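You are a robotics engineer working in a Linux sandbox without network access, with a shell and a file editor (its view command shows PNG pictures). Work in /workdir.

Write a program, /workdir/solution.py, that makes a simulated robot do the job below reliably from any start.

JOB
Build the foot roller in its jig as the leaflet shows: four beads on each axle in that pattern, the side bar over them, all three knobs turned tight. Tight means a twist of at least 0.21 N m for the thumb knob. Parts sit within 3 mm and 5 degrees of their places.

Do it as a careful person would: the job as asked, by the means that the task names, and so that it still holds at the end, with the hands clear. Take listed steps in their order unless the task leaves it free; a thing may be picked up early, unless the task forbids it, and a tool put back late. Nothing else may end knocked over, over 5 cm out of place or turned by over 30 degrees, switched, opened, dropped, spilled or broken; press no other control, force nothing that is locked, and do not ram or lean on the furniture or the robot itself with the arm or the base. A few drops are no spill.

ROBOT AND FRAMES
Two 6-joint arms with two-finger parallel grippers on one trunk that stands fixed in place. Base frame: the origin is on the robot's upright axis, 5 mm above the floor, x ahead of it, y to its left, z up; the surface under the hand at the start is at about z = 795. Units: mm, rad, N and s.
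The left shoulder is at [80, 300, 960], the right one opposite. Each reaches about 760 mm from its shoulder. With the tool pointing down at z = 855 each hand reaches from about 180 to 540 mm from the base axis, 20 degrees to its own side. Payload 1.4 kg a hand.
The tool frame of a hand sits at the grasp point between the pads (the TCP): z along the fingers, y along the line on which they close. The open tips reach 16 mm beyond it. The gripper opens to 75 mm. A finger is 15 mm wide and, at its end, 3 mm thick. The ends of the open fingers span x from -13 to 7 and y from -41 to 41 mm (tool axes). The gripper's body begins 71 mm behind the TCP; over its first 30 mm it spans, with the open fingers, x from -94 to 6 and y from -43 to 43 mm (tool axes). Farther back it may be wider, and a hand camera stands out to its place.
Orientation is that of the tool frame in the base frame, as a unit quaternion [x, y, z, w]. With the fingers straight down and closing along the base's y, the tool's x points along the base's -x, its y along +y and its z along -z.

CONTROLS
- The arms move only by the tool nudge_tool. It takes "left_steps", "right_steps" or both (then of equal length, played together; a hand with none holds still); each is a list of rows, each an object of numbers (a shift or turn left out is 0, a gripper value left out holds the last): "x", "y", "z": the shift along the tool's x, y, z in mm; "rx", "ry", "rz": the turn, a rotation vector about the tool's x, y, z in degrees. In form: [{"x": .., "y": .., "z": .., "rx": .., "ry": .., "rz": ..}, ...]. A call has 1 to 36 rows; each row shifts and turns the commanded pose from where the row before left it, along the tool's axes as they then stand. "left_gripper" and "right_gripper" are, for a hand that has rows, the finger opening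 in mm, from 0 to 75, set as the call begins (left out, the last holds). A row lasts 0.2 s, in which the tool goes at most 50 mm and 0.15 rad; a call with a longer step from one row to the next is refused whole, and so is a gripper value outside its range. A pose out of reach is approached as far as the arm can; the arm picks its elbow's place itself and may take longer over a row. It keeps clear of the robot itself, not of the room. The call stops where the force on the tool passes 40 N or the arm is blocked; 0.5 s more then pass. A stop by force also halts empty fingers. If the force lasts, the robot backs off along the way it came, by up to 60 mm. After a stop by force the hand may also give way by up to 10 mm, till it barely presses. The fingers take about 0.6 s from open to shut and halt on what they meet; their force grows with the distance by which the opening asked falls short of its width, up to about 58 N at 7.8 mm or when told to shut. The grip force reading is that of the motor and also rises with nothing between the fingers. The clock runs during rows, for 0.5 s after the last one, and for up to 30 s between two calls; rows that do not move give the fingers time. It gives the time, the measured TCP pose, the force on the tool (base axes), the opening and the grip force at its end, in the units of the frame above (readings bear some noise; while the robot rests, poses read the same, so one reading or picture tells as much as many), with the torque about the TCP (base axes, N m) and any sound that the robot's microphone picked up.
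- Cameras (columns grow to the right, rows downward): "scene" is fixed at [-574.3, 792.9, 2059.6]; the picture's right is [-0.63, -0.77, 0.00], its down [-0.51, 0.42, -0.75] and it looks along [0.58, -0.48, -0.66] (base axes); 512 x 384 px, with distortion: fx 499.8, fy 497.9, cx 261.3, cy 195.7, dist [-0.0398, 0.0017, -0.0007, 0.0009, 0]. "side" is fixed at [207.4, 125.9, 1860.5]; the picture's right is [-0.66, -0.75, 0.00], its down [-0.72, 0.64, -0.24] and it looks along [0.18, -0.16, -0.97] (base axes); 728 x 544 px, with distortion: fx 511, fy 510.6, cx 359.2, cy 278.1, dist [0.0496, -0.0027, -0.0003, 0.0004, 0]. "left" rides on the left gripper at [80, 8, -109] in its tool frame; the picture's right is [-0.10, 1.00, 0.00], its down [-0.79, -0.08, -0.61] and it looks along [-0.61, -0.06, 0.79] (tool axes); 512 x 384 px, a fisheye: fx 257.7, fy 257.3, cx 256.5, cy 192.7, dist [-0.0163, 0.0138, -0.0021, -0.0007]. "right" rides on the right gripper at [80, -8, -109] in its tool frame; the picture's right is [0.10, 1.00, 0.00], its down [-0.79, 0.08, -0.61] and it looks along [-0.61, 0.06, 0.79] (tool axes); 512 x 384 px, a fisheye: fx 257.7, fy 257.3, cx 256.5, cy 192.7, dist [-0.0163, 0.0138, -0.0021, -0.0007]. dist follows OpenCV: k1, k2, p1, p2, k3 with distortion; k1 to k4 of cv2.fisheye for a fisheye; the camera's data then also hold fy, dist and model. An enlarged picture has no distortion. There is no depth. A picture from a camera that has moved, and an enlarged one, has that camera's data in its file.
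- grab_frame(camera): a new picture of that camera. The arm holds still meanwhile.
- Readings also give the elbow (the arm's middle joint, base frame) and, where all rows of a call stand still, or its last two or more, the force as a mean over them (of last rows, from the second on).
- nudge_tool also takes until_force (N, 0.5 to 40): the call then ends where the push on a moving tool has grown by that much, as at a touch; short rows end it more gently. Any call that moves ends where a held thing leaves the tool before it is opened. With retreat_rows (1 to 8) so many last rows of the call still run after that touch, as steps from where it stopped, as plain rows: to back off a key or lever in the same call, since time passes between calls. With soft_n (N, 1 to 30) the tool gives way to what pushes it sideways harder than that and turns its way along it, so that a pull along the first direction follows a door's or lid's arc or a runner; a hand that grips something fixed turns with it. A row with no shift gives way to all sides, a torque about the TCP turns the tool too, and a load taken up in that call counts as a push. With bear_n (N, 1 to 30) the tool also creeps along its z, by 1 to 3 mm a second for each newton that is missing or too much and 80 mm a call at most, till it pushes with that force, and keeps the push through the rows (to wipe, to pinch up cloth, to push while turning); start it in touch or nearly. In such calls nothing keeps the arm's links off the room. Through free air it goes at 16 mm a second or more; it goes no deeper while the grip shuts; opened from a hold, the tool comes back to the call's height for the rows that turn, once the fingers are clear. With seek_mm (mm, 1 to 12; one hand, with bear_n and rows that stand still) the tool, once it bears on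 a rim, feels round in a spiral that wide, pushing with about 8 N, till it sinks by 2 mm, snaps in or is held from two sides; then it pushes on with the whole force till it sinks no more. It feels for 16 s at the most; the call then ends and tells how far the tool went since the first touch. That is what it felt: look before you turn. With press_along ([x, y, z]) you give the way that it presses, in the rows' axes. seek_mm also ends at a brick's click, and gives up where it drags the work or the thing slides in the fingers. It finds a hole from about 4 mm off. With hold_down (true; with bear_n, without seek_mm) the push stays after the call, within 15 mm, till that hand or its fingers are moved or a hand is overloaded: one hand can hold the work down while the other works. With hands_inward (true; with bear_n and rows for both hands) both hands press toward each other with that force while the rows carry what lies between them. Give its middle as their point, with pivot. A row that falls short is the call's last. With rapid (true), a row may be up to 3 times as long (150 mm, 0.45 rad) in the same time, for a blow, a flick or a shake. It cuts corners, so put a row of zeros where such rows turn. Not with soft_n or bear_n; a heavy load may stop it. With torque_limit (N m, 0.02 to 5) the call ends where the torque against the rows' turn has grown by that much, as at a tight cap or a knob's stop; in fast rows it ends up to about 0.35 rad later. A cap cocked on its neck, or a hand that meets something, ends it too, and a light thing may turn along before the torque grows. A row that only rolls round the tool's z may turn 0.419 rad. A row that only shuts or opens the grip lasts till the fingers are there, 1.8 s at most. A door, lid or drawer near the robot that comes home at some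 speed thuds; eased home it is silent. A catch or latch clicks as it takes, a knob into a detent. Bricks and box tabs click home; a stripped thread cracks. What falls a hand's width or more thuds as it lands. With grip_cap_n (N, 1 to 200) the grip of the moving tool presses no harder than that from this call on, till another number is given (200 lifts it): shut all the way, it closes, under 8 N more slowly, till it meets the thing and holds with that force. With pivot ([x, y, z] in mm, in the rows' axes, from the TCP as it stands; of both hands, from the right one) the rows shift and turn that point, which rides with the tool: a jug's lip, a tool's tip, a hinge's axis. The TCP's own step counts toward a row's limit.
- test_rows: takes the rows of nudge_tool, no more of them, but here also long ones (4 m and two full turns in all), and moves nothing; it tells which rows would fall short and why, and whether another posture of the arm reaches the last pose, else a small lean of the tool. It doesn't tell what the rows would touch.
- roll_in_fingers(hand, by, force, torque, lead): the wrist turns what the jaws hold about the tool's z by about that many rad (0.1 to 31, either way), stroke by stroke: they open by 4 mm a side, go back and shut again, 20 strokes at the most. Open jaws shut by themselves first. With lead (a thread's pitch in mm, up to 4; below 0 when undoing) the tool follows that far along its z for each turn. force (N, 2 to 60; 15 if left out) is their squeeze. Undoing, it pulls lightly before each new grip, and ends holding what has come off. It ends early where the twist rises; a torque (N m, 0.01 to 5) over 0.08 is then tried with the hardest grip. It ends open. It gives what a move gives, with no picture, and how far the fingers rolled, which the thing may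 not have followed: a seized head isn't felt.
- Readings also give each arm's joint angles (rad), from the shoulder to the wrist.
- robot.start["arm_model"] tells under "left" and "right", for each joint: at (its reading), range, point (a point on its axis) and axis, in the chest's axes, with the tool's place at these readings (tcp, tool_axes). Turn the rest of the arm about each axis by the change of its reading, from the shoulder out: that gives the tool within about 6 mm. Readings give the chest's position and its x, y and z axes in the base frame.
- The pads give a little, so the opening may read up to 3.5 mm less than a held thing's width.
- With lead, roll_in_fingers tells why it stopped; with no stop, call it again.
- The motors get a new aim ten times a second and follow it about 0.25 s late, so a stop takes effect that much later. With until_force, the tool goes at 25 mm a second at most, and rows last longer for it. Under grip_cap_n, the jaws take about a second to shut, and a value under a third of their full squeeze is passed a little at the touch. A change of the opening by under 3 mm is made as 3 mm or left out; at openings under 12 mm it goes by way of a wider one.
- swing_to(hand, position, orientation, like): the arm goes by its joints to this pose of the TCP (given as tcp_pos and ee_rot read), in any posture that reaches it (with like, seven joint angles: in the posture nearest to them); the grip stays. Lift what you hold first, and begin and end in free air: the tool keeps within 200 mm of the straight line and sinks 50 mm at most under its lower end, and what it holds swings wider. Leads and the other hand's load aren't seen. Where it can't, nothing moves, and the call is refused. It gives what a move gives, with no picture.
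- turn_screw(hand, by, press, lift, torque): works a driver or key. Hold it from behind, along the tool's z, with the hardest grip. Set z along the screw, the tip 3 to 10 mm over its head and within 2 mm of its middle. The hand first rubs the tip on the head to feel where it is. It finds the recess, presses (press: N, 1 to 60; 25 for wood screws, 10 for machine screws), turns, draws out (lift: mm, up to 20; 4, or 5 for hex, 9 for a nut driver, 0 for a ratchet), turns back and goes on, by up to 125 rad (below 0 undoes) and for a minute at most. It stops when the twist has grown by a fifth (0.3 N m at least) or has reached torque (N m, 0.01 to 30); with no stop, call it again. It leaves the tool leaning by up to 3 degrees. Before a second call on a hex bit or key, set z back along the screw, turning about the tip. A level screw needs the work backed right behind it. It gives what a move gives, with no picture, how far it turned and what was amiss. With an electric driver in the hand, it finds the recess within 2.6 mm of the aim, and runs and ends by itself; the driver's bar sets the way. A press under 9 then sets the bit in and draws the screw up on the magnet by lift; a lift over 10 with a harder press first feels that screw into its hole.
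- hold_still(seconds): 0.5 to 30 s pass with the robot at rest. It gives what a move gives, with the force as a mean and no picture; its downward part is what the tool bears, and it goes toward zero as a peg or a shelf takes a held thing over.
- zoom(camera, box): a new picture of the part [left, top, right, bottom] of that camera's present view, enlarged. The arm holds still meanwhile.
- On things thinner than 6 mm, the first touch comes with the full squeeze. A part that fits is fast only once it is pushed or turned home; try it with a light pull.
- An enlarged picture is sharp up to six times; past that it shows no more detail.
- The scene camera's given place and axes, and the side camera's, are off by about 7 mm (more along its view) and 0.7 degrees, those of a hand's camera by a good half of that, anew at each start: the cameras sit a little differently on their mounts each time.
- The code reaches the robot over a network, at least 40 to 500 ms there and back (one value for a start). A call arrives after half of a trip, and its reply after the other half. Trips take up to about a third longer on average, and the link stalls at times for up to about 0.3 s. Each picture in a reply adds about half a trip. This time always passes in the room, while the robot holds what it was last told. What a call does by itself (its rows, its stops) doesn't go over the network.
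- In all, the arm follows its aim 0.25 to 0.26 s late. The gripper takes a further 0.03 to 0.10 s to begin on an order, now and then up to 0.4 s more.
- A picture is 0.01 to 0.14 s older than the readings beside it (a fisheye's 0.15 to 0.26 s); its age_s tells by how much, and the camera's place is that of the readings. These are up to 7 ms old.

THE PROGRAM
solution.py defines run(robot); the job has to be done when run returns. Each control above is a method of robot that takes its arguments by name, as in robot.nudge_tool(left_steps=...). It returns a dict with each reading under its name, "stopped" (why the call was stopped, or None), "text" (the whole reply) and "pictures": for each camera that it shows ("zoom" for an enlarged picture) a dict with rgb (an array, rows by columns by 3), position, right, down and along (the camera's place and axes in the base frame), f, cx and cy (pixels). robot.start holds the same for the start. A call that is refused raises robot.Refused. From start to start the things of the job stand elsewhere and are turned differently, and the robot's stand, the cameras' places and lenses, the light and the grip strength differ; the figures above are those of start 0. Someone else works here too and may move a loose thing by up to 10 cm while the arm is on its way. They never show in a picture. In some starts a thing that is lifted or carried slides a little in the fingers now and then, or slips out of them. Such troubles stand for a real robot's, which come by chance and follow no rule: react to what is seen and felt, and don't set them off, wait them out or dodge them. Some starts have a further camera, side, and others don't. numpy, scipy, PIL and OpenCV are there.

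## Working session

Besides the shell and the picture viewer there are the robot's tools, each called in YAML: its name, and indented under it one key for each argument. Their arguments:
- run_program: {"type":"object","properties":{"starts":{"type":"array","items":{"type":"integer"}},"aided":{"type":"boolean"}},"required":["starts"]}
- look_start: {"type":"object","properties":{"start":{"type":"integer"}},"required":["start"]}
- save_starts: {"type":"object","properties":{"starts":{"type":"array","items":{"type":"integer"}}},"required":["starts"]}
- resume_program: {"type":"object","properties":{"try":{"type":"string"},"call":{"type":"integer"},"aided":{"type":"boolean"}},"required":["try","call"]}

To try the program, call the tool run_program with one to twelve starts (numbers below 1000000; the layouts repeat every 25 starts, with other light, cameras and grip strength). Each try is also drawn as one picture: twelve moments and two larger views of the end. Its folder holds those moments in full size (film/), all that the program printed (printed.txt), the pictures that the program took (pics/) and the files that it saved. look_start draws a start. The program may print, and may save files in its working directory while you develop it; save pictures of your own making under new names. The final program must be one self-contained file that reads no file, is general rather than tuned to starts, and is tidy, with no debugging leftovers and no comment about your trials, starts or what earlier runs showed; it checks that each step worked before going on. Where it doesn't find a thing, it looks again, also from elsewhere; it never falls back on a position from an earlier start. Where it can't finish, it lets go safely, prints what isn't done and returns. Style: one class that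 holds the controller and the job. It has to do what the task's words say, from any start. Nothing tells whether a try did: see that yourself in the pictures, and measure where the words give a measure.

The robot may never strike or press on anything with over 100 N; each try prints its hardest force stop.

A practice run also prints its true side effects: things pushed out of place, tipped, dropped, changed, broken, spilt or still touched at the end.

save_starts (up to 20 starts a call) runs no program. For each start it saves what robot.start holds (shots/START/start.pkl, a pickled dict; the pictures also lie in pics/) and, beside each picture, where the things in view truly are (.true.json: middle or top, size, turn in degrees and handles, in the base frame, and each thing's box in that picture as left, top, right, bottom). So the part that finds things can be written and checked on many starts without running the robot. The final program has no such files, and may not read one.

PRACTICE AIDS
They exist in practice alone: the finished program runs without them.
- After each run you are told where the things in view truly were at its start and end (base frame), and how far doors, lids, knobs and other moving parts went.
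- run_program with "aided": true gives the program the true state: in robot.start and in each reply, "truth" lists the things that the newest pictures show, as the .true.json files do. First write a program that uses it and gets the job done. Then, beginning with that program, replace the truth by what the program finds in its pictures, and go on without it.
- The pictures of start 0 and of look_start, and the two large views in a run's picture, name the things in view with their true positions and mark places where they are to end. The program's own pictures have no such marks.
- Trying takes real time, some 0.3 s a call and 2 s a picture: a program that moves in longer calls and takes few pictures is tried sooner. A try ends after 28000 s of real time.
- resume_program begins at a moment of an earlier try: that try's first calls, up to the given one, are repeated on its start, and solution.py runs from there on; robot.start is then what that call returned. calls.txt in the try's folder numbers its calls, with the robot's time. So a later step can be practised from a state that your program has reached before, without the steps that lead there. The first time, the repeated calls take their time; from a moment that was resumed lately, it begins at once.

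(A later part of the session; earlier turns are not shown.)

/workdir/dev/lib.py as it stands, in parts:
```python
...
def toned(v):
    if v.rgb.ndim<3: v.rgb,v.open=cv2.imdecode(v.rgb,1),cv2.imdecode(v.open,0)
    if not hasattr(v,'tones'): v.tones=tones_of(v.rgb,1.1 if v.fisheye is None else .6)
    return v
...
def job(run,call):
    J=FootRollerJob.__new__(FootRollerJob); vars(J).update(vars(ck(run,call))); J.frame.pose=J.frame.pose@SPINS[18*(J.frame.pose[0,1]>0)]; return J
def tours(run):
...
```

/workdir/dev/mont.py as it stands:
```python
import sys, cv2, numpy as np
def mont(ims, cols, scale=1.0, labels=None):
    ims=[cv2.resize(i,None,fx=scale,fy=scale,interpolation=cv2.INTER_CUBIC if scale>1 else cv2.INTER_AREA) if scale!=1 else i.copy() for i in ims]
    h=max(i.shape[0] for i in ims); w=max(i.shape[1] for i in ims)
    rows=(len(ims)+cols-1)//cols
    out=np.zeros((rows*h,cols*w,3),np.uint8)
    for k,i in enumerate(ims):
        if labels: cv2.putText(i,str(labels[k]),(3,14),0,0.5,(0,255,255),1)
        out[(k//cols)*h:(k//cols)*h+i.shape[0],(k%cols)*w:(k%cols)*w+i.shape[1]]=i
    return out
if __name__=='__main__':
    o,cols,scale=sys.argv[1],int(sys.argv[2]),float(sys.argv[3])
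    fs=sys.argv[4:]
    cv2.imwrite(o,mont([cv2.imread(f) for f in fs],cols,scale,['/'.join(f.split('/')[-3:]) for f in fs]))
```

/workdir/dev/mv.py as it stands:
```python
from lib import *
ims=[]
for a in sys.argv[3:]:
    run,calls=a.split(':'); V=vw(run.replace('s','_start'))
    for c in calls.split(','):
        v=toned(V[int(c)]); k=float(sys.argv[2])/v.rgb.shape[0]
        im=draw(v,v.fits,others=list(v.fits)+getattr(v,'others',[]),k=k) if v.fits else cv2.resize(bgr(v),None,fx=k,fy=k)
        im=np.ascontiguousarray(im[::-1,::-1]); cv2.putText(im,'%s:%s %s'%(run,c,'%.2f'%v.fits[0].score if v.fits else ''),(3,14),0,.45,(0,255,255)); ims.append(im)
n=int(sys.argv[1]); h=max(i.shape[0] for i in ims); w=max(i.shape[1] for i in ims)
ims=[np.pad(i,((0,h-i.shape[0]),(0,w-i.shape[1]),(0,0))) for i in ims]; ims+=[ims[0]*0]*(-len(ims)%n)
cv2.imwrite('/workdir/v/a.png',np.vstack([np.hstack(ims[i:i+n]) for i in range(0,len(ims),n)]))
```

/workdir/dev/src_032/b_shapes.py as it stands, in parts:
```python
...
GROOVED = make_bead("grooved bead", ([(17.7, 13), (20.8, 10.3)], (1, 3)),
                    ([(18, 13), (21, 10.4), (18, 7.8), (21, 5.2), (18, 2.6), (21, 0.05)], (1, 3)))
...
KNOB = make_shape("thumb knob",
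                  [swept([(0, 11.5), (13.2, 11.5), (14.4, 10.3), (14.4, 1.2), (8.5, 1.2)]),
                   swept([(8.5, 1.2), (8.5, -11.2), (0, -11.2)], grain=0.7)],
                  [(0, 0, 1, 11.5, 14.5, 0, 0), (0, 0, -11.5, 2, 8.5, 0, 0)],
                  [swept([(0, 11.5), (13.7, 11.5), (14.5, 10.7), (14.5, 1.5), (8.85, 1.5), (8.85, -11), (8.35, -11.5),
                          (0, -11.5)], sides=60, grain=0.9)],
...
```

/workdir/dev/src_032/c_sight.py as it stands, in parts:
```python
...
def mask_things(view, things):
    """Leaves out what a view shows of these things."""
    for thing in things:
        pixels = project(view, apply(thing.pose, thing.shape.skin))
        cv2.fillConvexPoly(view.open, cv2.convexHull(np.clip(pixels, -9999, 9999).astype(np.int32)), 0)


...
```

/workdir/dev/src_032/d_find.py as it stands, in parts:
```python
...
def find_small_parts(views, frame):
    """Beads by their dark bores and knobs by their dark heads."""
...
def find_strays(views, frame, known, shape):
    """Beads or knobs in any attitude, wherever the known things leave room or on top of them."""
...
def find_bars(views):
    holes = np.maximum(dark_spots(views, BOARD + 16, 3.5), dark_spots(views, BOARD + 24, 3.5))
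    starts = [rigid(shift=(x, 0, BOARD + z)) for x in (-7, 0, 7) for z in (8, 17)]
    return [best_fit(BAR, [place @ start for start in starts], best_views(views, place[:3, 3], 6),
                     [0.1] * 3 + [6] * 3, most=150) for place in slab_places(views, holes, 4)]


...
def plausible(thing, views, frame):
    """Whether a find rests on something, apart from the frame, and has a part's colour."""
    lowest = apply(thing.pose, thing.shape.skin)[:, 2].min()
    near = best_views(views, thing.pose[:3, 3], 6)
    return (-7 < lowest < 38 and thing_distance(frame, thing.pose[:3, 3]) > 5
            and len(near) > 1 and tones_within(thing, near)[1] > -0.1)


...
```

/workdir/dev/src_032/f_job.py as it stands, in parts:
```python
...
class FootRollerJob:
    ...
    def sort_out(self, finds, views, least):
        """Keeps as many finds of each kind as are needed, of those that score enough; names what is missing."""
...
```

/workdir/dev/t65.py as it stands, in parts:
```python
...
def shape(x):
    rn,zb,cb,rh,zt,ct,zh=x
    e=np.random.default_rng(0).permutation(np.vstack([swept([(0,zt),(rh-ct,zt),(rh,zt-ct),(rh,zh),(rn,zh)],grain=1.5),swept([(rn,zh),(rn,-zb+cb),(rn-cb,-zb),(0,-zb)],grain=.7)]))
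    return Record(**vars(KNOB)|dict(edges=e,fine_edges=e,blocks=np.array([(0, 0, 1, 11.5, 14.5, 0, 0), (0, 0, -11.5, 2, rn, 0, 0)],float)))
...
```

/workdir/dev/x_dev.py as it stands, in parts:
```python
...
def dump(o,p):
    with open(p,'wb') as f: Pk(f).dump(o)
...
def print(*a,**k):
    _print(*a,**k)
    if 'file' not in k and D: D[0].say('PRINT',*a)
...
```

```bash
cd /workdir/runs && for s in 80 90; do echo == $s; grep -B7 -A12 "too far askew" 032_start$s/log.txt | cut -c1-200; done; echo == 83;  grep -B6 -A9 "made out" 032_start83/log.txt | cut -c1-330; echo == 95; grep -E -B2 "isn't where" 032_start95/log.txt 032_start91/log.txt 032_start87/log.txt 032_start77/log.txt 032_start78/log.txt 032_start94/log.txt | cut -c10-160
```

```text
== 80
[797 1802]   fit@796 height_of 0.39 [0.3 -0.0 -0.0 | 0.4 -0.3 -0.3] [ -0.3  -0.4 133.2] [ 0.1  0.5 -1.5  2.2 -0.9 -1.3]
[797 1802] CK STEP 14 thumb knob t=3305
[797 1802] take right T(344,-8,11 t0) lean 35 head 5 merit 10.9
[801 1816]   settle True 0 [-0.4 0.4 -0.1 | -1.1 -1.3 -1.3]
[804 1821]   fit@804 see_load 0.60 [-0.2 -0.6 0.0 | -1.2 -3.3 0.7]
[804 1821]   fit@800 take 0.66 [0.0 0.0 0.0 | -0.1 0.9 0.8]
[804 1821]  gap 28.6 load [-0.56 -0.01 -0.83  2.32  0.14  8.18]
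[804 1821] PRINT Looking again, as the thumb knob lies too far askew in the fingers.
[804 1821] set_down T(344,-8,11 t0)
[807 1828]   settle True 0 [-0.4 0.3 0.1 | -1.0 -0.7 -1.2]
[808 1830]   sink 3.0 [-0.5, -1.3, 2.7]
[814 1841]   fit@813 height_of 0.06 [0.0 -0.1 0.0 | 0.0 -0.1 -2.0] [-60.1  -0.  131.5] [-0.4  0.1 -1.  -1.5  1.2 -1.4]
[816 1841]   fit@815 height_of 0.07 [-0.0 -0.1 -0.0 | -0.0 0.0 -1.7] [-60.    0.  131.8] [-2.2 -2.5 -0.2 -1.6  1.3 -1.2]
[918 2062] parts T(342,-9,11 t0)/0.59 T(344,105,13 t64)/0.55
[918 2062] take right T(342,-9,11 t0) lean 40 head 5 merit 10.7
[922 2096]   settle True 0 [-0.3 0.4 0.2 | -1.1 -1.3 -0.9]
[925 2101]   fit@925 see_load 0.64 [0.2 -0.2 0.0 | -0.9 -1.4 0.6]
[925 2101]   fit@921 take 0.67 [0.0 0.0 0.0 | -0.2 0.8 0.6]
[925 2101]  gap 28.6 load [-0.63 -0.01 -0.77  3.16  0.05  8.53]
[929 2114]  way lean 39 head 50 low 0 sweep 70 merit -4.7 eye [353. 130. 299.]
== 90
[788 1639]   fit@787 height_of 0.60 [0.3 -0.0 0.0 | -0.3 0.0 0.1] [-60.    0.3 133.6] [-1.8  0.4 -0.6  0.9 -1.6 -0.7]
[788 1639] CK STEP 15 thumb knob t=3510
[788 1639] take left T(237,-133,12 t26) lean 45 head -107 merit 7.6
[794 1660]   settle True 0 [-0.1 0.0 -0.2 | -1.1 -0.8 0.4]
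[797 1664]   fit@797 see_load 0.47 [-22.7 11.0 -2.6 | -0.9 0.1 -1.5]
[797 1664]   fit@793 take 0.46 [-0.0 0.4 0.3 | -2.8 -2.2 0.3]
[797 1664]  gap 29.1 load [-0.36  0.07 -0.93  6.77 -0.45 11.85]
[797 1664] PRINT Looking again, as the thumb knob lies too far askew in the fingers.
[797 1664] set_down T(237,-133,12 t26)
[800 1672]   settle True 0 [-0.1 -0.0 -0.0 | -0.3 1.2 1.6]
[801 1673]   sink 0.0 [0.5, -0.5, 2.5]
[807 1685]   fit@806 height_of 0.16 [0.1 -0.2 -0.0 | -1.0 -0.4 -2.5] [ 59.6   1.  131. ] [-1.8  1.4 -0.1 -1.2 -0.9 -0.4]
[809 1685]   fit@808 height_of 0.15 [0.1 -0.2 -0.0 | -1.1 -0.4 -2.4] [ 59.5   1.1 131.1] [-1.8  1.4 -0.  -1.4 -1.4 -0.2]
[901 1857] parts T(237,-127,11 t0)/0.65
[901 1857] take right T(237,-127,11 t0) lean 30 head 5 merit 10.5
[910 1900]   settle False 5 [-0.9 0.4 -0.2 | -2.2 -4.6 -1.6]
[913 1905]   fit@913 see_load 0.57 [0.6 0.4 0.0 | -0.7 -4.9 1.0]
[913 1905]   fit@904 take 0.65 [-0.0 0.1 0.0 | -0.0 0.4 0.1]
[913 1905]  gap 28.8 load [-0.5  -0.03 -0.87  0.13 -0.08  8.64]
[917 1916]  way lean 30 head 48 low 0 sweep 70 merit -4.7 eye [176. 229. 328.]
== 83
[145 280]   settle False 5 [-0.6 0.5 0.2 | -5.0 0.4 -0.8]
[148 284]   fit@148 see_load 0.48 [5.2 20.9 -0.1 | 6.5 -1.5 5.9]
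[148 284]   fit@139 take 0.79 [0.0 -0.1 0.0 | 1.6 0.3 -0.9]
[148 284]  gap 39.8 load [ -0.92  -0.02  -0.39 -10.52   0.33   6.79]
[152 296]  way lean 67 head -39 low 28 sweep 0 merit -6.6 eye [ 228. -138.  145.]
[155 297]   fit@154 see_load 0.23 [-8.7 -8.2 -0.2 | -3.6 5.2 1.3] [ 65.7  -3.7 171.6] [-0.1  0.4  0.2  0.4 -0.6  0.1]
[155 297] PRINT Looking again, as the grooved bead can't be made out in the fingers.
[155 297] set_down g(346,248,22 t0)
[168 316]   settle False 10 [-0.3 -2.9 -0.2 | 13.5 -2.2 14.6]
[169 318]   sink -0.0 [-5.4, 2.6, 8.7]
[177 332]   fit@176 height_of 0.07 [-0.0 -0.0 -0.0 | -0.6 0.1 7.8] [60.1  0.6 20.8] [-1.1 -1.7 -0.4 -1.8  1.5 -0.4]
[179 332]   fit@178 height_of 0.07 [-0.2 -0.0 0.0 | -0.5 0.1 7.8] [60.1  0.5 20.8] [-1.1 -1.8 -0.3 -2.   0.8 -0.1]
[276 513] parts B(336,-14,24 t0)/0.71 s(422,-327,17 t19)/0.70 k(372,152,22 t0)/0.67 k(525,-242,17 t21)/0.64 k(224,-243,17 t17)/0.63 T(500,79,19 t0)/0.63 k(493,166,21 t0)/0.62 T(408,-141,19 t0)/0.61 g(233,-99,19 t30)/0.58 g(327,-328,18 t20)/0.57 T(222,-174,14 t92)/0.55 g(356,247,22 t0)/0.55 g(257,168,22 t0)/0.53 g(269,293,19 t28)
[276 513] take left g(356,247,22 t0) lean 50 head -9 merit 11.9
[281 552]   settle True 1 [-0.3 -0.6 -0.1 | 0.3 0.1 1.2]
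[284 556]   fit@284 see_load 0.63 [-0.4 -1.4 0.0 | 1.8 0.4 0.8]
== 95
95/log.txt-[170 374] take right g(586,-201,16 t20) lean 45 head 7 merit 11.4
95/log.txt-[175 396]   fit@175 take 0.23 [-0.1 1.5 0.1 | 3.9 -0.2 -0.1]
95/log.txt:[175 396] PRINT Looking again, as the grooved bead isn't where it was seen.

95/log.txt-[699 1629] take left g(486,-29,44 t104) lean 10 head -92 merit -4.6
95/log.txt-[704 1671]   fit@704 take 0.27 [0.0 -0.0 -0.0 | 13.5 -17.3 -0.1]
95/log.txt:[704 1671] PRINT Looking again, as the grooved bead isn't where it was seen.

95/log.txt-[814 1909] take left g(579,-68,27 t118) lean 90 head -28 merit 1.3
95/log.txt-[817 1947]   fit@817 take 0.24 [-0.4 -1.1 1.5 | -4.0 -2.2 -0.6]
95/log.txt:[817 1947] PRINT Looking again, as the grooved bead isn't where it was seen.

91/log.txt-[388 734] take left s(514,236,13 t0) lean 0 head -86 merit 11.2
91/log.txt-[393 777]   fit@393 take 0.10 [0.0 0.0 -0.0 | -0.3 -0.1 0.5]
91/log.txt:[393 777] PRINT Looking again, as the smooth bead isn't where it was seen.

91/log.txt-[581 1168] take left g(308,142,25 t108) lean 55 head -17 merit 10.7
91/log.txt-[586 1186]   fit@586 take 0.29 [-0.0 0.0 0.0 | 13.5 -15.4 1.1]
91/log.txt:[586 1186] PRINT Looking again, as the grooved bead isn't where it was seen.

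87/log.txt-[448 821] take left g(458,325,18 t20) lean 40 head 88 merit 10.4
87/log.txt-[453 838]   fit@453 take 0.13 [-0.1 -0.2 0.2 | 2.0 4.2 -0.1]
87/log.txt:[453 838] PRINT Looking again, as the grooved bead isn't where it was seen.

77/log.txt-[101 191] take right g(387,-246,22 t0) lean 45 head 10 merit 12.0
77/log.txt-[106 209]   fit@106 take 0.04 [0.0 0.0 0.0 | 0.5 4.7 0.5]
77/log.txt:[106 209] PRINT Looking again, as the grooved bead isn't where it was seen.

78/log.txt-[170 312] take right g(334,-223,22 t0) lean 30 head 16 merit 11.9
78/log.txt-[175 332]   fit@175 take 0.03 [0.0 -0.1 0.0 | 3.6 3.4 1.0]
78/log.txt:[175 332] PRINT Looking again, as the grooved bead isn't where it was seen.

94/log.txt-[430 970] take right k(510,9,21 t0) lean 30 head 28 merit 11.3
94/log.txt-[435 990]   fit@435 take 0.07 [0.0 0.1 -0.0 | -3.3 -2.0 -0.8]
94/log.txt:[435 990] PRINT Looking again, as the knobbly bead isn't where it was seen.
```

```bash
cd /workdir/runs && grep -E "parts|take (left|right) g|PRINT|frame" 032_start95/log.txt | cut -c1-420 | head -30; echo; grep -E "parts|take (left|right) g|PRINT|frame" 032_start91/log.txt | cut -c1-420 | head -20
```

```text
[70 135] parts B(400,-112,24 t0)/0.82 s(373,-386,22 t0)/0.82 k(541,-337,21 t0)/0.81 s(455,85,21 t0)/0.76 k(584,-16,18 t27)/0.72 T(331,-224,20 t0)/0.69 k(365,-473,13 t0)/0.68 T(292,-143,12 t66)/0.67 k(502,22,21 t0)/0.67 g(327,-281,22 t0)/0.66 g(338,10,22 t0)/0.64 T(294,65,10 t0)/0.63 g(322,123,22 t0)/0.58 g(586,-201,16 t20)/0.54 g(447,-464,13 t0)/0.54 g(418,266,13 t0)/0.42
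[70 135] frame [ 498.38 -114.1    23.53] 89 0.61 0
[101 223] take right g(338,10,22 t0) lean 50 head 47 merit 11.6
[137 302] take left g(322,123,22 t0) lean 50 head -45 merit 11.7
[170 374] take right g(586,-201,16 t20) lean 45 head 7 merit 11.4
[175 396] PRINT Looking again, as the grooved bead isn't where it was seen.
[283 626] parts B(401,-112,24 t0)/0.71 k(541,-337,22 t0)/0.67 s(456,86,21 t0)/0.66 k(503,21,21 t0)/0.65 k(365,-474,12 t0)/0.63 T(331,-224,19 t0)/0.62 g(327,-281,22 t0)/0.62 T(292,-143,12 t66)/0.60 T(295,65,11 t0)/0.59 k(585,-16,18 t27)/0.58 g(448,-465,12 t0)/0.50 g(664,-189,12 t0)/0.42 g(418,266,13 t0)/0.41
[283 626] take right g(327,-281,22 t0) lean 45 head 37 merit 11.0
[384 868] take right g(448,-465,12 t0) lean 30 head -24 merit 10.3
[572 1321] parts B(401,-112,24 t0)/0.73 k(351,48,22 t0)/0.71 s(455,85,21 t0)/0.69 T(331,-224,19 t0)/0.64 T(294,65,11 t0)/0.58 T(292,-143,12 t66)/0.56 g(486,-29,44 t104)/0.45 g(418,266,13 t0)/0.42
[651 1499] take right g(418,266,13 t0) lean 50 head 63 merit 8.2
[699 1629] take left g(486,-29,44 t104) lean 10 head -92 merit -4.6
[704 1671] PRINT Looking again, as the grooved bead isn't where it was seen.
[814 1909] parts B(478,-318,16 t0)/0.71 T(331,-224,19 t0)/0.67 T(294,65,10 t0)/0.60 T(292,-143,12 t65)/0.58 g(579,-68,27 t118)/0.57
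[814 1909] take left g(579,-68,27 t118) lean 90 head -28 merit 1.3
[817 1947] PRINT Looking again, as the grooved bead isn't where it was seen.
[925 2183] parts B(478,-318,16 t0)/0.66 T(294,65,10 t0)/0.65 T(331,-225,20 t0)/0.62 T(292,-143,12 t67)/0.59 g(665,-189,12 t0)/0.40
[925 2183] take right g(665,-189,12 t0) lean 40 head 22 merit 9.7
[1436 3555] PRINT The foot roller is built and its three knobs are tight.

[70 118] parts s(514,236,13 t0)/0.75 B(419,-148,25 t0)/0.70 k(596,55,21 t0)/0.68 T(356,-97,20 t0)/0.68 g(421,100,21 t0)/0.67 s(374,-475,12 t0)/0.65 k(579,-15,22 t0)/0.62 k(440,-317,22 t0)/0.60 T(327,-196,20 t0)/0.60 g(339,-3,21 t0)/0.59 g(392,171,17 t18)/0.58 k(333,-393,22 t0)/0.58 g(499,-413,22 t0)/0.55 T(599,-244,10 t0)/0.54 g(585,-326,19 t29)/0.48 g(578,-418,19 t25)/0.43
[70 118] frame [ 517.84 -157.33   23.65] 85 0.58 0
[103 203] take right g(339,-3,21 t0) lean 50 head 44 merit 11.7
[141 276] take left g(421,100,21 t0) lean 50 head -29 merit 11.6
[176 339] take right g(499,-413,22 t0) lean 35 head -13 merit 12.0
[276 530] take right g(585,-326,19 t29) lean 55 head -5 merit 12.0
[393 777] PRINT Looking again, as the smooth bead isn't where it was seen.
[500 981] parts B(420,-148,24 t0)/0.68 T(356,-97,19 t0)/0.64 s(558,273,13 t0)/0.64 T(327,-196,20 t0)/0.63 g(392,171,17 t18)/0.55 T(600,-245,10 t9)/0.52 g(308,142,25 t108)/0.36
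[548 1102] take right g(392,171,17 t18) lean 55 head 78 merit 10.6
[581 1168] take left g(308,142,25 t108) lean 55 head -17 merit 10.7
[586 1186] PRINT Looking again, as the grooved bead isn't where it was seen.
[691 1389] parts B(420,-148,24 t0)/0.62 T(356,-97,20 t0)/0.61 T(327,-196,19 t8)/0.55 T(599,-245,10 t0)/0.48 g(579,-419,19 t23)/0.44
[691 1389] take right g(579,-419,19 t23) lean 50 head -6 merit 11.8
[1180 2592] PRINT The foot roller is built and its three knobs are tight.
```

```bash
cd /workdir && cat src/d_find.py
```

```text
# ---------------------------------------------------------------- finding things

CELL = 2.0
GROUND = np.stack(np.meshgrid(np.arange(160, 800, CELL), np.arange(-640, 640, CELL), 0, indexing="ij"), -1)[:, :, 0]


def plan_view(view, height, image):
    """An image of a view spread out over the ground at a height, and how far each cell of it can be trusted."""
    coarse = cv2.resize(GROUND + np.multiply.outer(height, EZ), None, fx=0.25, fy=0.25)
    sight = view.pose[:3, 3] - coarse
    trust = np.maximum(unit(sight)[..., 2] - 0.4, 1e-4) ** 1.5 * 400 / norm(sight)
    fine = cv2.resize(np.dstack([project(view, coarse), trust]).astype(np.float32), None, fx=4, fy=4)
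    return sample(image, fine[..., :2]), fine[..., 2] * sample(view.open, fine[..., :2])


def plan(views, height):
    """The tones of a level plane, blended from all views; NaN where none shows it."""
    tones, trust = map(np.array, zip(*(plan_view(view, height, view.tones) for view in views)))
    return np.einsum("nijk,nij->ijk", tones, trust) / np.where(trust.any(axis=0), trust.sum(axis=0), np.nan)[..., None]


def dark_spots(views, height, radius):
    """How much darker than its surroundings a disc at that height is, over the ground."""
    total, weight = 0, 0.1
    disc = cv2.getStructuringElement(cv2.MORPH_ELLIPSE, (int(3 * radius / CELL) | 1,) * 2)
    for view in views:
        tones, trust = plan_view(view, height, view.tones)
        trust = cv2.erode(trust, np.ones((int(radius) | 1,) * 2))
        light = cv2.GaussianBlur(tones[..., 0], (0, 0), 0.3 * radius / CELL)
        total += trust * np.sqrt(np.clip(cv2.morphologyEx(light, cv2.MORPH_BLACKHAT, disc), 0, 0.5))
        weight += trust
    return cv2.GaussianBlur(total / weight, (0, 0), 0.3 * radius / CELL)


def peaks(chart, count, apart):
    """The cells of the highest local maxima."""
    cells = np.argwhere((chart == ndimage.maximum_filter(chart, int(2 * apart / CELL))) & (chart > 0.05))
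    return [tuple(cell) for cell in cells[np.argsort(-chart[tuple(cells.T)])[:count]]]


def best_views(views, point, count):
    """Near and steep views that show a point from different sides."""
    showing = [view for view in views if sample(view.open, project(view, point + 8 * np.eye(3))).all()]
    sights = np.reshape([view.pose[:3, 3] - point for view in showing], (-1, 3))
    costs, chosen = norm(sights) ** 2 / np.maximum(sights[:, 2], 20), []
    for _ in showing[:count]:
        best = costs.argmin()
        chosen.append(showing[best])
        costs *= 1 + np.exp(-(norm(unit(sights) - unit(sights[best])) / 0.4) ** 2)
        costs[best] = np.inf
    return chosen


def leanings(angles, count):
    """Turns that tip the vertical by each angle toward so many sides."""
    sides = [rot(EZ * 2 * np.pi * i / count)[:, 0] for i in range(count)]
    return [rot(side * angle * DEG) for angle in angles for side in (sides if angle % 180 else sides[:1])]


def tones_within(thing, views):
    ring = apply(thing.pose, [0.27 * thing.shape.width * turn[:, 2] + 4 * EZ for turn in leanings([90], 12)])
    tones = [np.median(sample(view.tones, project(view, ring)), axis=0) for view in views]
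    return np.median(tones or [np.zeros(3)], axis=0)


def bead_kind(thing, views):
    _, redness, yellowness = tones_within(thing, views)
    return KNOBBLY if redness - yellowness > 0.8 else SMOOTH if redness > yellowness else GROOVED


def distinct(things):
    """The best of things that share a place."""
    kept = []
    for thing in sorted(things, key=lambda t: -t.score):
        if all(thing_distance(other, thing.pose[:3, 3]) > 6 for other in kept):
            kept.append(thing)
    return kept


def lying_at(shape, foot, tilts, count):
    """Poses in which a small part, tipped by each of the angles, rests on a point."""
    return [rigid(turn, foot - np.min(shape.skin @ turn[2]) * EZ) for turn in leanings(tilts, count)]


def find_bead(views, starts, others=()):
    near = best_views(views, starts[0][:3, 3], 6)
    bead = best_fit(GROOVED, starts, near[:4], [0.3] * 3 + [5] * 3, others=others)
    return best_fit(bead_kind(bead, near), [bead.pose], near, [0.3] * 3 + [4] * 3, (3, 2, 1.5, 1), others=others)


def find_knob(views, starts, others=()):
    near = best_views(views, starts[0][:3, 3], 6)
    knobs = [best_fit(KNOB, [start], near, [0.5] * 3 + [6] * 3, others=others) for start in starts]
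    return max(knobs, key=lambda knob: knob.score * (1 if knob.pose[2, 2] > 0.95 else 0.95))


def searched_ground(views, frame):
    """The cells on and round the board that enough views show."""
    shown = np.sum([plan_view(view, 20, view.open)[0] for view in views], axis=0) > 2
    return shown & (on_board(frame, GROUND + 230 * frame.pose[:3, 1]) > -270)


def floor_at(frame, points):
    return BOARD * (on_board(frame, points) > -6)


def find_small_parts(views, frame):
    """Beads by their dark bores and knobs by their dark heads."""
    searched, heights, finds = searched_ground(views, frame), np.array([25, 30, 35]), []
    bores = np.array([dark_spots(views, height, 6.6) for height in heights])
    for cell in peaks(bores.max(axis=0) * searched, 30, 12):
        bore = GROUND[cell] + heights[bores[(..., *cell)].argmax()] * EZ
        finds.append(find_bead(views, [rigid(turn, bore - 12 * turn[:, 2]) for turn in leanings([0, 23], 6)]))
    for cell in peaks(np.maximum(dark_spots(views, 12, 14), dark_spots(views, 23, 14)) * searched, 14, 12):
        foot = GROUND[cell] + floor_at(frame, GROUND[cell]) * EZ
        finds.append(find_knob(views, lying_at(KNOB, foot, [0, 65, 100, 180], 6)))
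    return finds


def find_strays(views, frame, known, shape):
    """Beads or knobs in any attitude, wherever the known things leave room or on top of them."""
    finder, tilts = (find_knob, [0, 30, 65, 100, 140, 180]) if shape is KNOB else (find_bead, [0, 35, 75, 105])
    searched, finds = searched_ground(views, frame), []
    for i, j in product(range(0, GROUND.shape[0], 32), range(0, GROUND.shape[1], 32)):
        tile = np.s_[i:i + 32:2, j:j + 32:2]
        feet = GROUND[tile][searched[tile]]
        feet[:, 2] = floor_at(frame, feet)
        for lift in (8, 8, 8, np.inf):
            feet[np.min([thing_distance(thing, feet + 12 * EZ) for thing in known], axis=0) < 7, 2] += lift
        feet = feet[feet[:, 2] < np.inf]
        if len(feet) > 10:
            middle = feet.mean(axis=0)
            starts = comb(shape, lying_at(shape, middle, tilts, 7), feet - middle, best_views(views, middle + 20 * EZ, 5))
            if starts:
                finds.append(finder(views, starts, known))
    return finds


def rod_chart(views):
    """How much each cell of the ground looks like the foot of an upright axle."""
    total, weight = 0, 2
    for view in views:
        pixels = np.mgrid[:view.rgb.shape[1], :view.rgb.shape[0]].T
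        up = unit(project(view, apply(view.pose, sight_lines(view, pixels)) + 0.01 * EZ) - pixels)
        along, across = (norm(sample(view.tones, pixels + way) - sample(view.tones, pixels - way)) ** 2
                         for way in (up, up[..., ::-1] * [1, -1]))
        upright = np.float32(np.maximum(across - 3 * along, 0) / (across + 0.004))
        edges, trust = zip(*(plan_view(view, height, upright) for height in range(40, 125, 12)))
        sight = (GROUND - view.pose[:3, 3]) * [1, 1, 0]
        trust = (np.min(trust, axis=0) > 0) * (abs(norm(sight) - 280) < 200)
        aside = 6 * unit(np.cross(EZ, sight))
        sides = [sample(np.mean(edges, axis=0), (GROUND - GROUND[0, 0] + way)[..., 1::-1] / CELL) for way in (aside, -aside)]
        total += trust * np.minimum(*sides)
        weight += trust
    return total / weight


def slab_places(views, marks, count):
    """Likely poses of a wooden slab, by its outline against the mat and by three marks in a row on it."""
    warmth = np.nan_to_num(plan(views, BOARD + 19)[..., 1:].sum(axis=2), nan=0.3)
    marks = cv2.dilate(marks, np.ones((3, 3)))
    patch = GROUND[:109, :109] - GROUND[54, 54]
    turns = [rot(EZ * yaw * DEG) for yaw in range(0, 180, 3)]
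    charts = []
    for turn in turns:
        depth = thing_distance(Record(shape=BAR, pose=rigid(turn)), patch)
        inside, outside = depth < 0, (depth > 0) & (depth < 12)
        row = [np.roll(marks, np.round(x * turn[:2, 0] / CELL).astype(int), (0, 1)) for x in AXLES]
        charts.append(0.3 * cv2.filter2D(warmth, -1, inside / inside.sum() - outside / outside.sum())
                      + (np.min(row, axis=0) + np.mean(row, axis=0)) / 2 - cv2.filter2D(marks, -1, inside / inside.sum()))
    best = np.argmax(charts, axis=0)
    return [rigid(turns[best[cell]], GROUND[cell]) for cell in peaks(np.max(charts, axis=0), count, 20)]


def find_frame(views):
    places = [place @ SPINS[18 * (place[0, 1] > 0)] for place in slab_places(views, rod_chart(views), 8)]
    frames = [best_fit(FRAME, [shifted(place, (BOARD + 16) * EZ)], best_views(views, place[:3, 3] + 80 * EZ, 8),
                       [0.01, 0.01, 0.1, 8, 8, 2]) for place in places]
    return max(frames, key=lambda frame: frame.score, default=None)


def find_bars(views):
    holes = np.maximum(dark_spots(views, BOARD + 16, 3.5), dark_spots(views, BOARD + 24, 3.5))
    starts = [rigid(shift=(x, 0, BOARD + z)) for x in (-7, 0, 7) for z in (8, 17)]
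    return [best_fit(BAR, [place @ start for start in starts], best_views(views, place[:3, 3], 6),
                     [0.1] * 3 + [6] * 3, most=150) for place in slab_places(views, holes, 4)]


def levelled(thing):
    """The thing set exactly upright if it nearly is."""
    axis = thing.pose[:3, 2]
    if axis[2] > np.cos(7 * DEG):
        thing.pose = stepped(thing.pose, np.r_[np.cross(axis, EZ), 0, 0, 0])
    return thing


def plausible(thing, views, frame):
    """Whether a find rests on something, apart from the frame, and has a part's colour."""
    lowest = apply(thing.pose, thing.shape.skin)[:, 2].min()
    near = best_views(views, thing.pose[:3, 3], 6)
    return (-7 < lowest < 38 and thing_distance(frame, thing.pose[:3, 3]) > 5
            and len(near) > 1 and tones_within(thing, near)[1] > -0.1)


def find_clutter(spots, frame, things):
    """Points on and under whatever else stands on the table."""
    spots = spots[(spots[:, 2] > 18) & (spots[:, 2] < 125) & (on_board(frame, spots) < 0) & (spots[:, 0] > 250)]
    spots = spots[np.min([thing_distance(thing, spots) for thing in things + [frame]], axis=0) > 10]
    spots = spots[np.sum(norm(spots[:, None] - spots) < 25, axis=1) >= 3]
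    return np.vstack([spots * [1, 1, part] for part in (1, 0.75, 0.5, 0.25)])
```

```bash
cd /workdir/dev && export OMP_NUM_THREADS=1 && python3 mv.py 4 380 032s95:704,817,929,930 032s91:586 032s83:139,148,154 2>&1 | tail -1; grep -A4 "take right g(665" ../runs/032_start95/log.txt
```

```text
KeyError: 929
[925 2183] take right g(665,-189,12 t0) lean 40 head 22 merit 9.7
[929 2224]   settle True 0 [0.1 -0.3 0.0 | -0.1 0.1 1.0]
[932 2229]   fit@932 see_load 0.52 [0.5 -1.5 -0.0 | -0.4 0.0 0.9]
[932 2229]   fit@928 take 0.74 [0.1 -0.1 -0.0 | -1.0 1.3 0.3]
[932 2229]  gap 40.9 load [-0.63  0.   -0.78  2.39  0.23  7.12]
```

```bash
cd /workdir/dev && export OMP_NUM_THREADS=1 && python3 mv.py 4 380 032s95:704,817,928 032s91:586 032s83:139,148,154,155 2>&1 | tail -1
```

```text
(no output)
```

View /workdir/v/a.png

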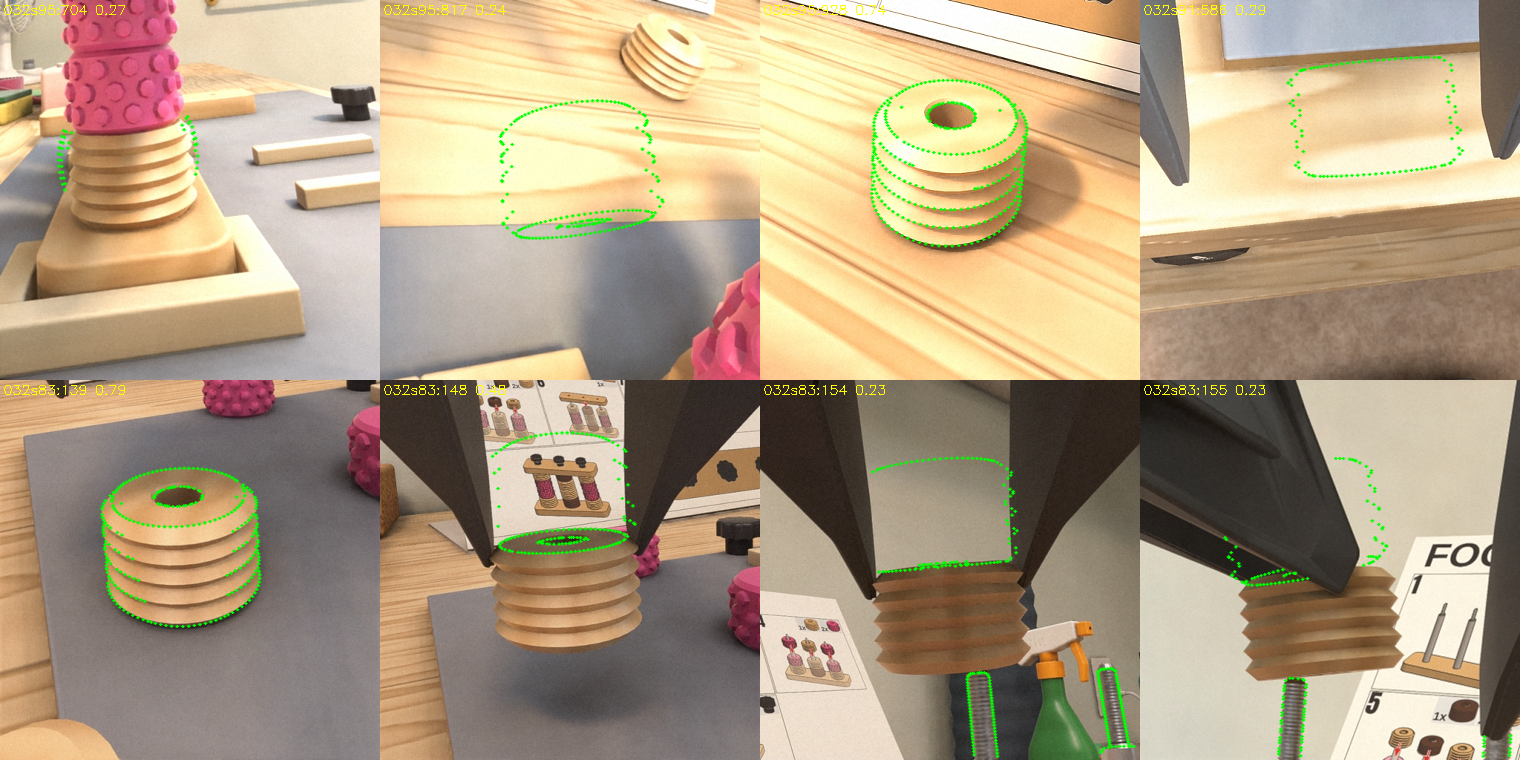

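```bash
cd /workdir/dev && export OMP_NUM_THREADS=1 && grep -l "tours(" *.py | tr '\n' ' '; cat > t88.py <<'E'
from lib import *
import re
par=int(sys.argv[1]); runs=sorted(os.path.basename(d) for b in sys.argv[2:] for d in glob.glob(f'/workdir/runs/{b}_*'))
os.makedirs('finds',exist_ok=True)
for run in runs[par::2]:
    if run in('031_start69',): continue
    for T in tours(run):
        c=T[-1].call; p=f'finds/{run}_{c}.pkl'
        if os.path.exists(p): continue
        J=job(run,T[0].call); V=[toned(v) for v in T]
        for v in V: mask_things(v,J.built)
        finds=find_small_parts(V,J.frame)+find_bars(V); n=len(finds)
        J.sort_out(finds,V,.42)
        for sh in (GROOVED,KNOB): finds+=find_strays(V,J.frame,J.things+J.built+[J.frame],sh)
        for i,f in enumerate(finds): f.stray=i>=n; f.ok=plausible(f,V,J.frame); f.shape=f.shape.name
        pickle.dump(finds,open(p,'wb')); print(run,c,flush=True)
        for v in T: v.tones=v.rgb=None
E
(nohup python3 t88.py 0 031 032 > o1.txt 2>&1 &) ; (nohup python3 t88.py 1 031 032 > o2.txt 2>&1 &) ; sleep 240; cat o1.txt o2.txt; grep -c "\] parts" ../runs/03[12]_*/log.txt | tr '\n' ' '
```

```text
lib.py t34.py t35.py t37.py t38.py t39.py t40.py t41.py t77.py t78.py Traceback (most recent call last):
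  File "/workdir/dev/t88.py", line 10, in <module>
    J=job(run,T[0].call); V=[toned(v) for v in T]
  File "/workdir/dev/lib.py", line 63, in job
    J=FootRollerJob.__new__(FootRollerJob); vars(J).update(vars(ck(run,call))); J.frame.pose=J.frame.pose@SPINS[18*(J.frame.pose[0,1]>0)]; return J
                                                                ~~^^^^^^^^^^
  File "/workdir/dev/lib.py", line 52, in ck
    c=max(int(f.split('ck_')[1][:-4]) for f in glob.glob(f'/workdir/runs/{run}/ck_*.pkl') if int(f.split('ck_')[1][:-4])<=call); return Record(**ld(f'/workdir/runs/{run}/ck_{c}.pkl'))
ValueError: max() iterable argument is empty
Traceback (most recent call last):
  File "/workdir/dev/t88.py", line 10, in <module>
    J=job(run,T[0].call); V=[toned(v) for v in T]
  File "/workdir/dev/lib.py", line 63, in job
    J=FootRollerJob.__new__(FootRollerJob); vars(J).update(vars(ck(run,call))); J.frame.pose=J.frame.pose@SPINS[18*(J.frame.pose[0,1]>0)]; return J
                                                                ~~^^^^^^^^^^
  File "/workdir/dev/lib.py", line 52, in ck
    c=max(int(f.split('ck_')[1][:-4]) for f in glob.glob(f'/workdir/runs/{run}/ck_*.pkl') if int(f.split('ck_')[1][:-4])<=call); return Record(**ld(f'/workdir/runs/{run}/ck_{c}.pkl'))
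ValueError: max() iterable argument is empty
../runs/031_start50/log.txt:1 ../runs/031_start51/log.txt:1 ../runs/031_start52/log.txt:3 ../runs/031_start53/log.txt:2 ../runs/031_start54/log.txt:2 ../runs/031_start55/log.txt:2 ../runs/031_start56/log.txt:2 ../runs/031_start58/log.txt:11 ../runs/031_start62/log.txt:1 ../runs/031_start66/log.txt:4 ../runs/031_start69/log.txt:7 ../runs/031_start73/log.txt:7 ../runs/032_start76/log.txt:1 ../runs/032_start77/log.txt:4 ../runs/032_start78/log.txt:4 ../runs/032_start79/log.txt:1 ../runs/032_start80/log.txt:3 ../runs/032_start83/log.txt:3 ../runs/032_start87/log.txt:2 ../runs/032_start90/log.txt:2 ../runs/032_start91/log.txt:3 ../runs/032_start94/log.txt:4 ../runs/032_start95/log.txt:5 ../runs/032_start98/log.txt:6 
```

```bash
cd /workdir && sed -n 1,75p src/b_shapes.py; sed -n 350,400p src/a_geom.py
```

```text
# ---------------------------------------------------------------- shapes

def swept(profile, creases=(), core=(0, 0), at=(0, 0, 0), sides=40, grain=3):
    """Edge pieces of a (radius, height) profile that runs from the top down, round a rectangular core.

    Each row holds a piece's middle, its direction, the normals of its two faces and whether it is a crease.
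    """
    rings, sharp = [profile[0]], [False]
    for i, (a, b) in enumerate(zip(profile, profile[1:]), 1):
        pieces = int(abs(a[1] - b[1]) // grain) + 1
        rings += list(np.linspace(a, b, pieces + 1)[1:])
        sharp += [False] * (pieces - 1) + [i in creases]
    angles = (np.arange(sides + 1) + 0.5) * 2 * np.pi / sides
    outward = np.c_[np.cos(angles), np.sin(angles), 0 * angles]
    path = np.c_[np.sign(outward) * [*core, 0] + at, outward]
    path = np.vstack([np.linspace(a, b, int(norm(a - b) // 5) + 1, endpoint=False) for a, b in zip(path, path[1:])])
    corners = np.array([path[:, :3] + max(r, 0.01) * path[:, 3:] + h * EZ for r, h in rings])
    around, down = np.roll(corners, -1, axis=1) - corners, np.diff(corners, axis=0)
    faces = unit(np.cross(down, around[1:] + around[:-1]))
    marks = np.array(sharp)[:, None, None] + 0 * corners[..., :1]
    level = np.dstack([(corners + around / 2)[1:-1], unit(around[1:-1]), faces[:-1], faces[1:], marks[1:-1]])
    upright = np.dstack([corners[:-1] + down / 2, -unit(down), np.roll(faces, 1, axis=1), faces, 0 * marks[1:]])
    edges = np.vstack([level.reshape(-1, 13), upright.reshape(-1, 13)])
    convex = np.sum(np.cross(edges[:, 6:9], edges[:, 9:12]) * edges[:, 3:6], axis=1) > 0.02
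    return edges[convex | (edges[:, 12] > 0)]


def mirrored(profile):
    return profile + [(r, -h) for r, h in profile[::-1]]


def make_shape(name, edges, blocks, fine_edges=None, roughness=0, landmarks=250, **more):
    """Fine edges are for enlarged pictures; a rough outline strays from them by some mm.

    Once the shape is built in, so many of its edge points serve as landmarks: few, if it has play.
    Blocks are rounded slabs that fill the shape: x, y, bottom, top, radius and half the core's sides.
    A part also has the width and the height (waist) at which it is gripped, how much higher that may be
    (leeway), the grip's force, its weight, how far its foot is under its middle, the radius of a close look
    at it (span), the turns that leave it looking the same, how well it has to be lined up (turn, shift)
    and the tilts, in degrees, at which it can be put down.
    """
    skin = [swept([(0, top), (r / 2, top), (r, top), (r, low), (0, low)], (1,), core, (x, y, 0), 16)[:, :3]
            for x, y, low, top, r, *core in blocks]
    edges, fine_edges = (np.random.default_rng(0).permutation(np.vstack(each)) for each in (edges, fine_edges or edges))
    return Record(name=name, edges=edges, fine_edges=fine_edges, roughness=roughness, landmarks=landmarks,
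                  blocks=np.array(blocks, float), skin=np.unique(np.vstack(skin).round(), axis=0), **more)


def bead_edges(shoulder, creases, **density):
    profile = mirrored([(6.6, 9), (6.6, 12.2), (7.4, 13)] + shoulder)
    return [swept(profile, [i for crease in creases for i in (crease, len(profile) - 1 - crease)], **density)]


def make_bead(name, outline, relief=None, roughness=0):
    """The outline, and the relief that shows only in enlarged pictures, are each a shoulder's profile and its creases."""
    return make_shape(name, bead_edges(*outline), [(0, 0, -13, 13, 17, 0, 0), (0, 0, -9, 9, 21, 0, 0)],
                      bead_edges(*relief or outline, sides=80, grain=1.5), roughness, landmarks=60,
                      width=42, waist=0, leeway=10.5, squeeze=30, weight=0.2, foot=13, span=40,
                      turns=SPINS + [FLIP @ spin for spin in SPINS], tolerance=[0.03, 0.03, 0.15, 0.9, 0.9, 2.5],
                      tilts=(0, 30, 90))


SPIN = 10 * DEG
SPINS = [rigid(rot(-EZ * SPIN * i)) for i in range(36)]
FLIP = rigid(rot(EY * np.pi))
AXLES = (-60, 0, 60)
SLAB_CORE = (83, 15.5)
SHOULDER, STUD_TOP = 106, 130
GROOVED = make_bead("grooved bead", ([(17.7, 13), (20.8, 10.3)], (1, 3)),
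                    ([(18, 13), (21, 10.4), (18, 7.8), (21, 5.2), (18, 2.6), (21, 0.05)], (1, 3)))
KNOBBLY = make_bead("knobbly bead", ([(17.5, 13), (19.5, 11), (20.3, 8)], (1,)),
                    ([(17.5, 13), (19, 11.5), (19, 9.5), (20.1, 8)], (1, 3)), roughness=3)
SMOOTH = make_bead("smooth bead", ([(16, 13), (18.5, 12.3), (20.3, 10.5), (21, 8)], (1,)))

    for k, tolerance in enumerate(np.repeat([0.06, 0.03, 0.015, 0.008, 0.004, 0.002], 3)):
        poses = np.array([view.pose for view in views])[seen_in]
        eyes, rays = poses[:, :3, 3], np.einsum("nij,nj->ni", poses[:, :3, :3], lines)
        if k in (0, 2, 4, 7):
            across = np.eye(3) - 0.9999 * rays[:, :, None] * rays[:, None, :]
            spots = np.linalg.solve(gathered((count,), spot, across),
                                    gathered((count,), spot, across @ (eyes + 500 * rays)[..., None]))[..., 0]
        distance, toward = norm(spots[spot] - eyes), unit(spots[spot] - eyes)
        miss = norm(toward - rays)
        weight = (2 * (distance > 80) / np.hypot(tolerance, miss))[:, None, None]
        error = weight * (toward - rays)[..., None]
        by_spot = weight * (np.eye(3) - toward[:, :, None] * toward[:, None, :]) / distance[:, None, None]
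        by_view = np.concatenate([weight * skew(rays), -by_spot], axis=2).transpose(0, 2, 1)
        spread = np.linalg.inv(gathered((count,), spot, by_spot @ by_spot) + 1e-5 * np.eye(3))
        pull = gathered((count,), spot, by_spot @ error)
        mixed = gathered((count, n), (spot, seen_in), by_view @ by_spot).reshape(count, 6 * n, 3)
        reduced = mixed @ spread
        matrix = block_diag(block_diag(*gathered((n,), seen_in, by_view @ by_view.transpose(0, 2, 1)))
                            - np.tensordot(reduced, mixed, ([0, 2], [0, 2])), prior)
        slope = np.r_[gathered((n,), seen_in, by_view @ error).ravel() - (reduced @ pull).sum(axis=0)[:, 0],
                      prior @ np.ravel([arm.faults for arm in arms])]
        for i, view in enumerate(views):
            a = [arm.name for arm in arms].index(view.hand)
            modelled, effects = fault_effects(arms[a], view)
            columns = np.r_[6 * i + np.arange(6), 6 * n + 36 * a + np.arange(36)]
            rows = np.c_[np.eye(6), -effects] / scatter[:, None]
            matrix[np.ix_(columns, columns)] += rows.T @ rows
            slope[columns] += rows.T @ (difference(view.pose, modelled) / scatter)
        step = -np.linalg.solve(matrix, slope)
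        spots -= (spread @ (pull + (step[:6 * n] @ mixed)[..., None]))[..., 0]
        for view, change in zip(views, step.reshape(-1, 6)):
            view.pose = stepped(view.pose, change)
        for arm, change in zip(arms, step[6 * n:].reshape(-1, 6, 6)):
            arm.faults = arm.faults + change
    sure = (np.bincount(spot, miss < 0.004) >= 3) & (np.trace(spread, axis1=1, axis2=2) < 9)
    return spots[sure], np.median(miss)


def table_frame(spots, height):
    """The transform that puts the plane of the table's spots, near that height, at z = 0."""
    spots = spots[abs(spots[:, 2] - height) < 45]
    terms = np.c_[spots[:, :2], np.ones(len(spots))]
    trios = np.random.default_rng(0).integers(len(spots), size=(600, 3))
    planes = (np.linalg.pinv(terms[trios]) @ spots[trios, 2:])[..., 0]
    plane = max(planes[norm(planes[:, :2]) < 0.04], key=lambda p: np.sum(abs(terms @ p - spots[:, 2]) < 1.5))
    for _ in range(8):
        weight = 1 / (1 + ((terms @ plane - spots[:, 2]) / 2) ** 2)
        plane = np.linalg.lstsq(terms * weight[:, None], spots[:, 2] * weight)[0]
    return rigid(rot([-plane[1], plane[0], 0])) @ rigid(shift=-plane[2] * EZ)
```

```bash
cd /workdir/dev && export OMP_NUM_THREADS=1 && sed -i 's/if os.path.exists(p): continue/if os.path.exists(p) or T[0].call<70: continue/' t88.py && cp -r ../src /tmp/src_t88 && (nohup python3 t88.py 0 031 032 > o1.txt 2>&1 &) ; cd /workdir/dev; export OMP_NUM_THREADS=1; (nohup python3 t88.py 1 031 032 > o2.txt 2>&1 &) ; sleep 200; cat o1.txt o2.txt
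```

```text
031_start52 513
031_start53 935
031_start55 598
```

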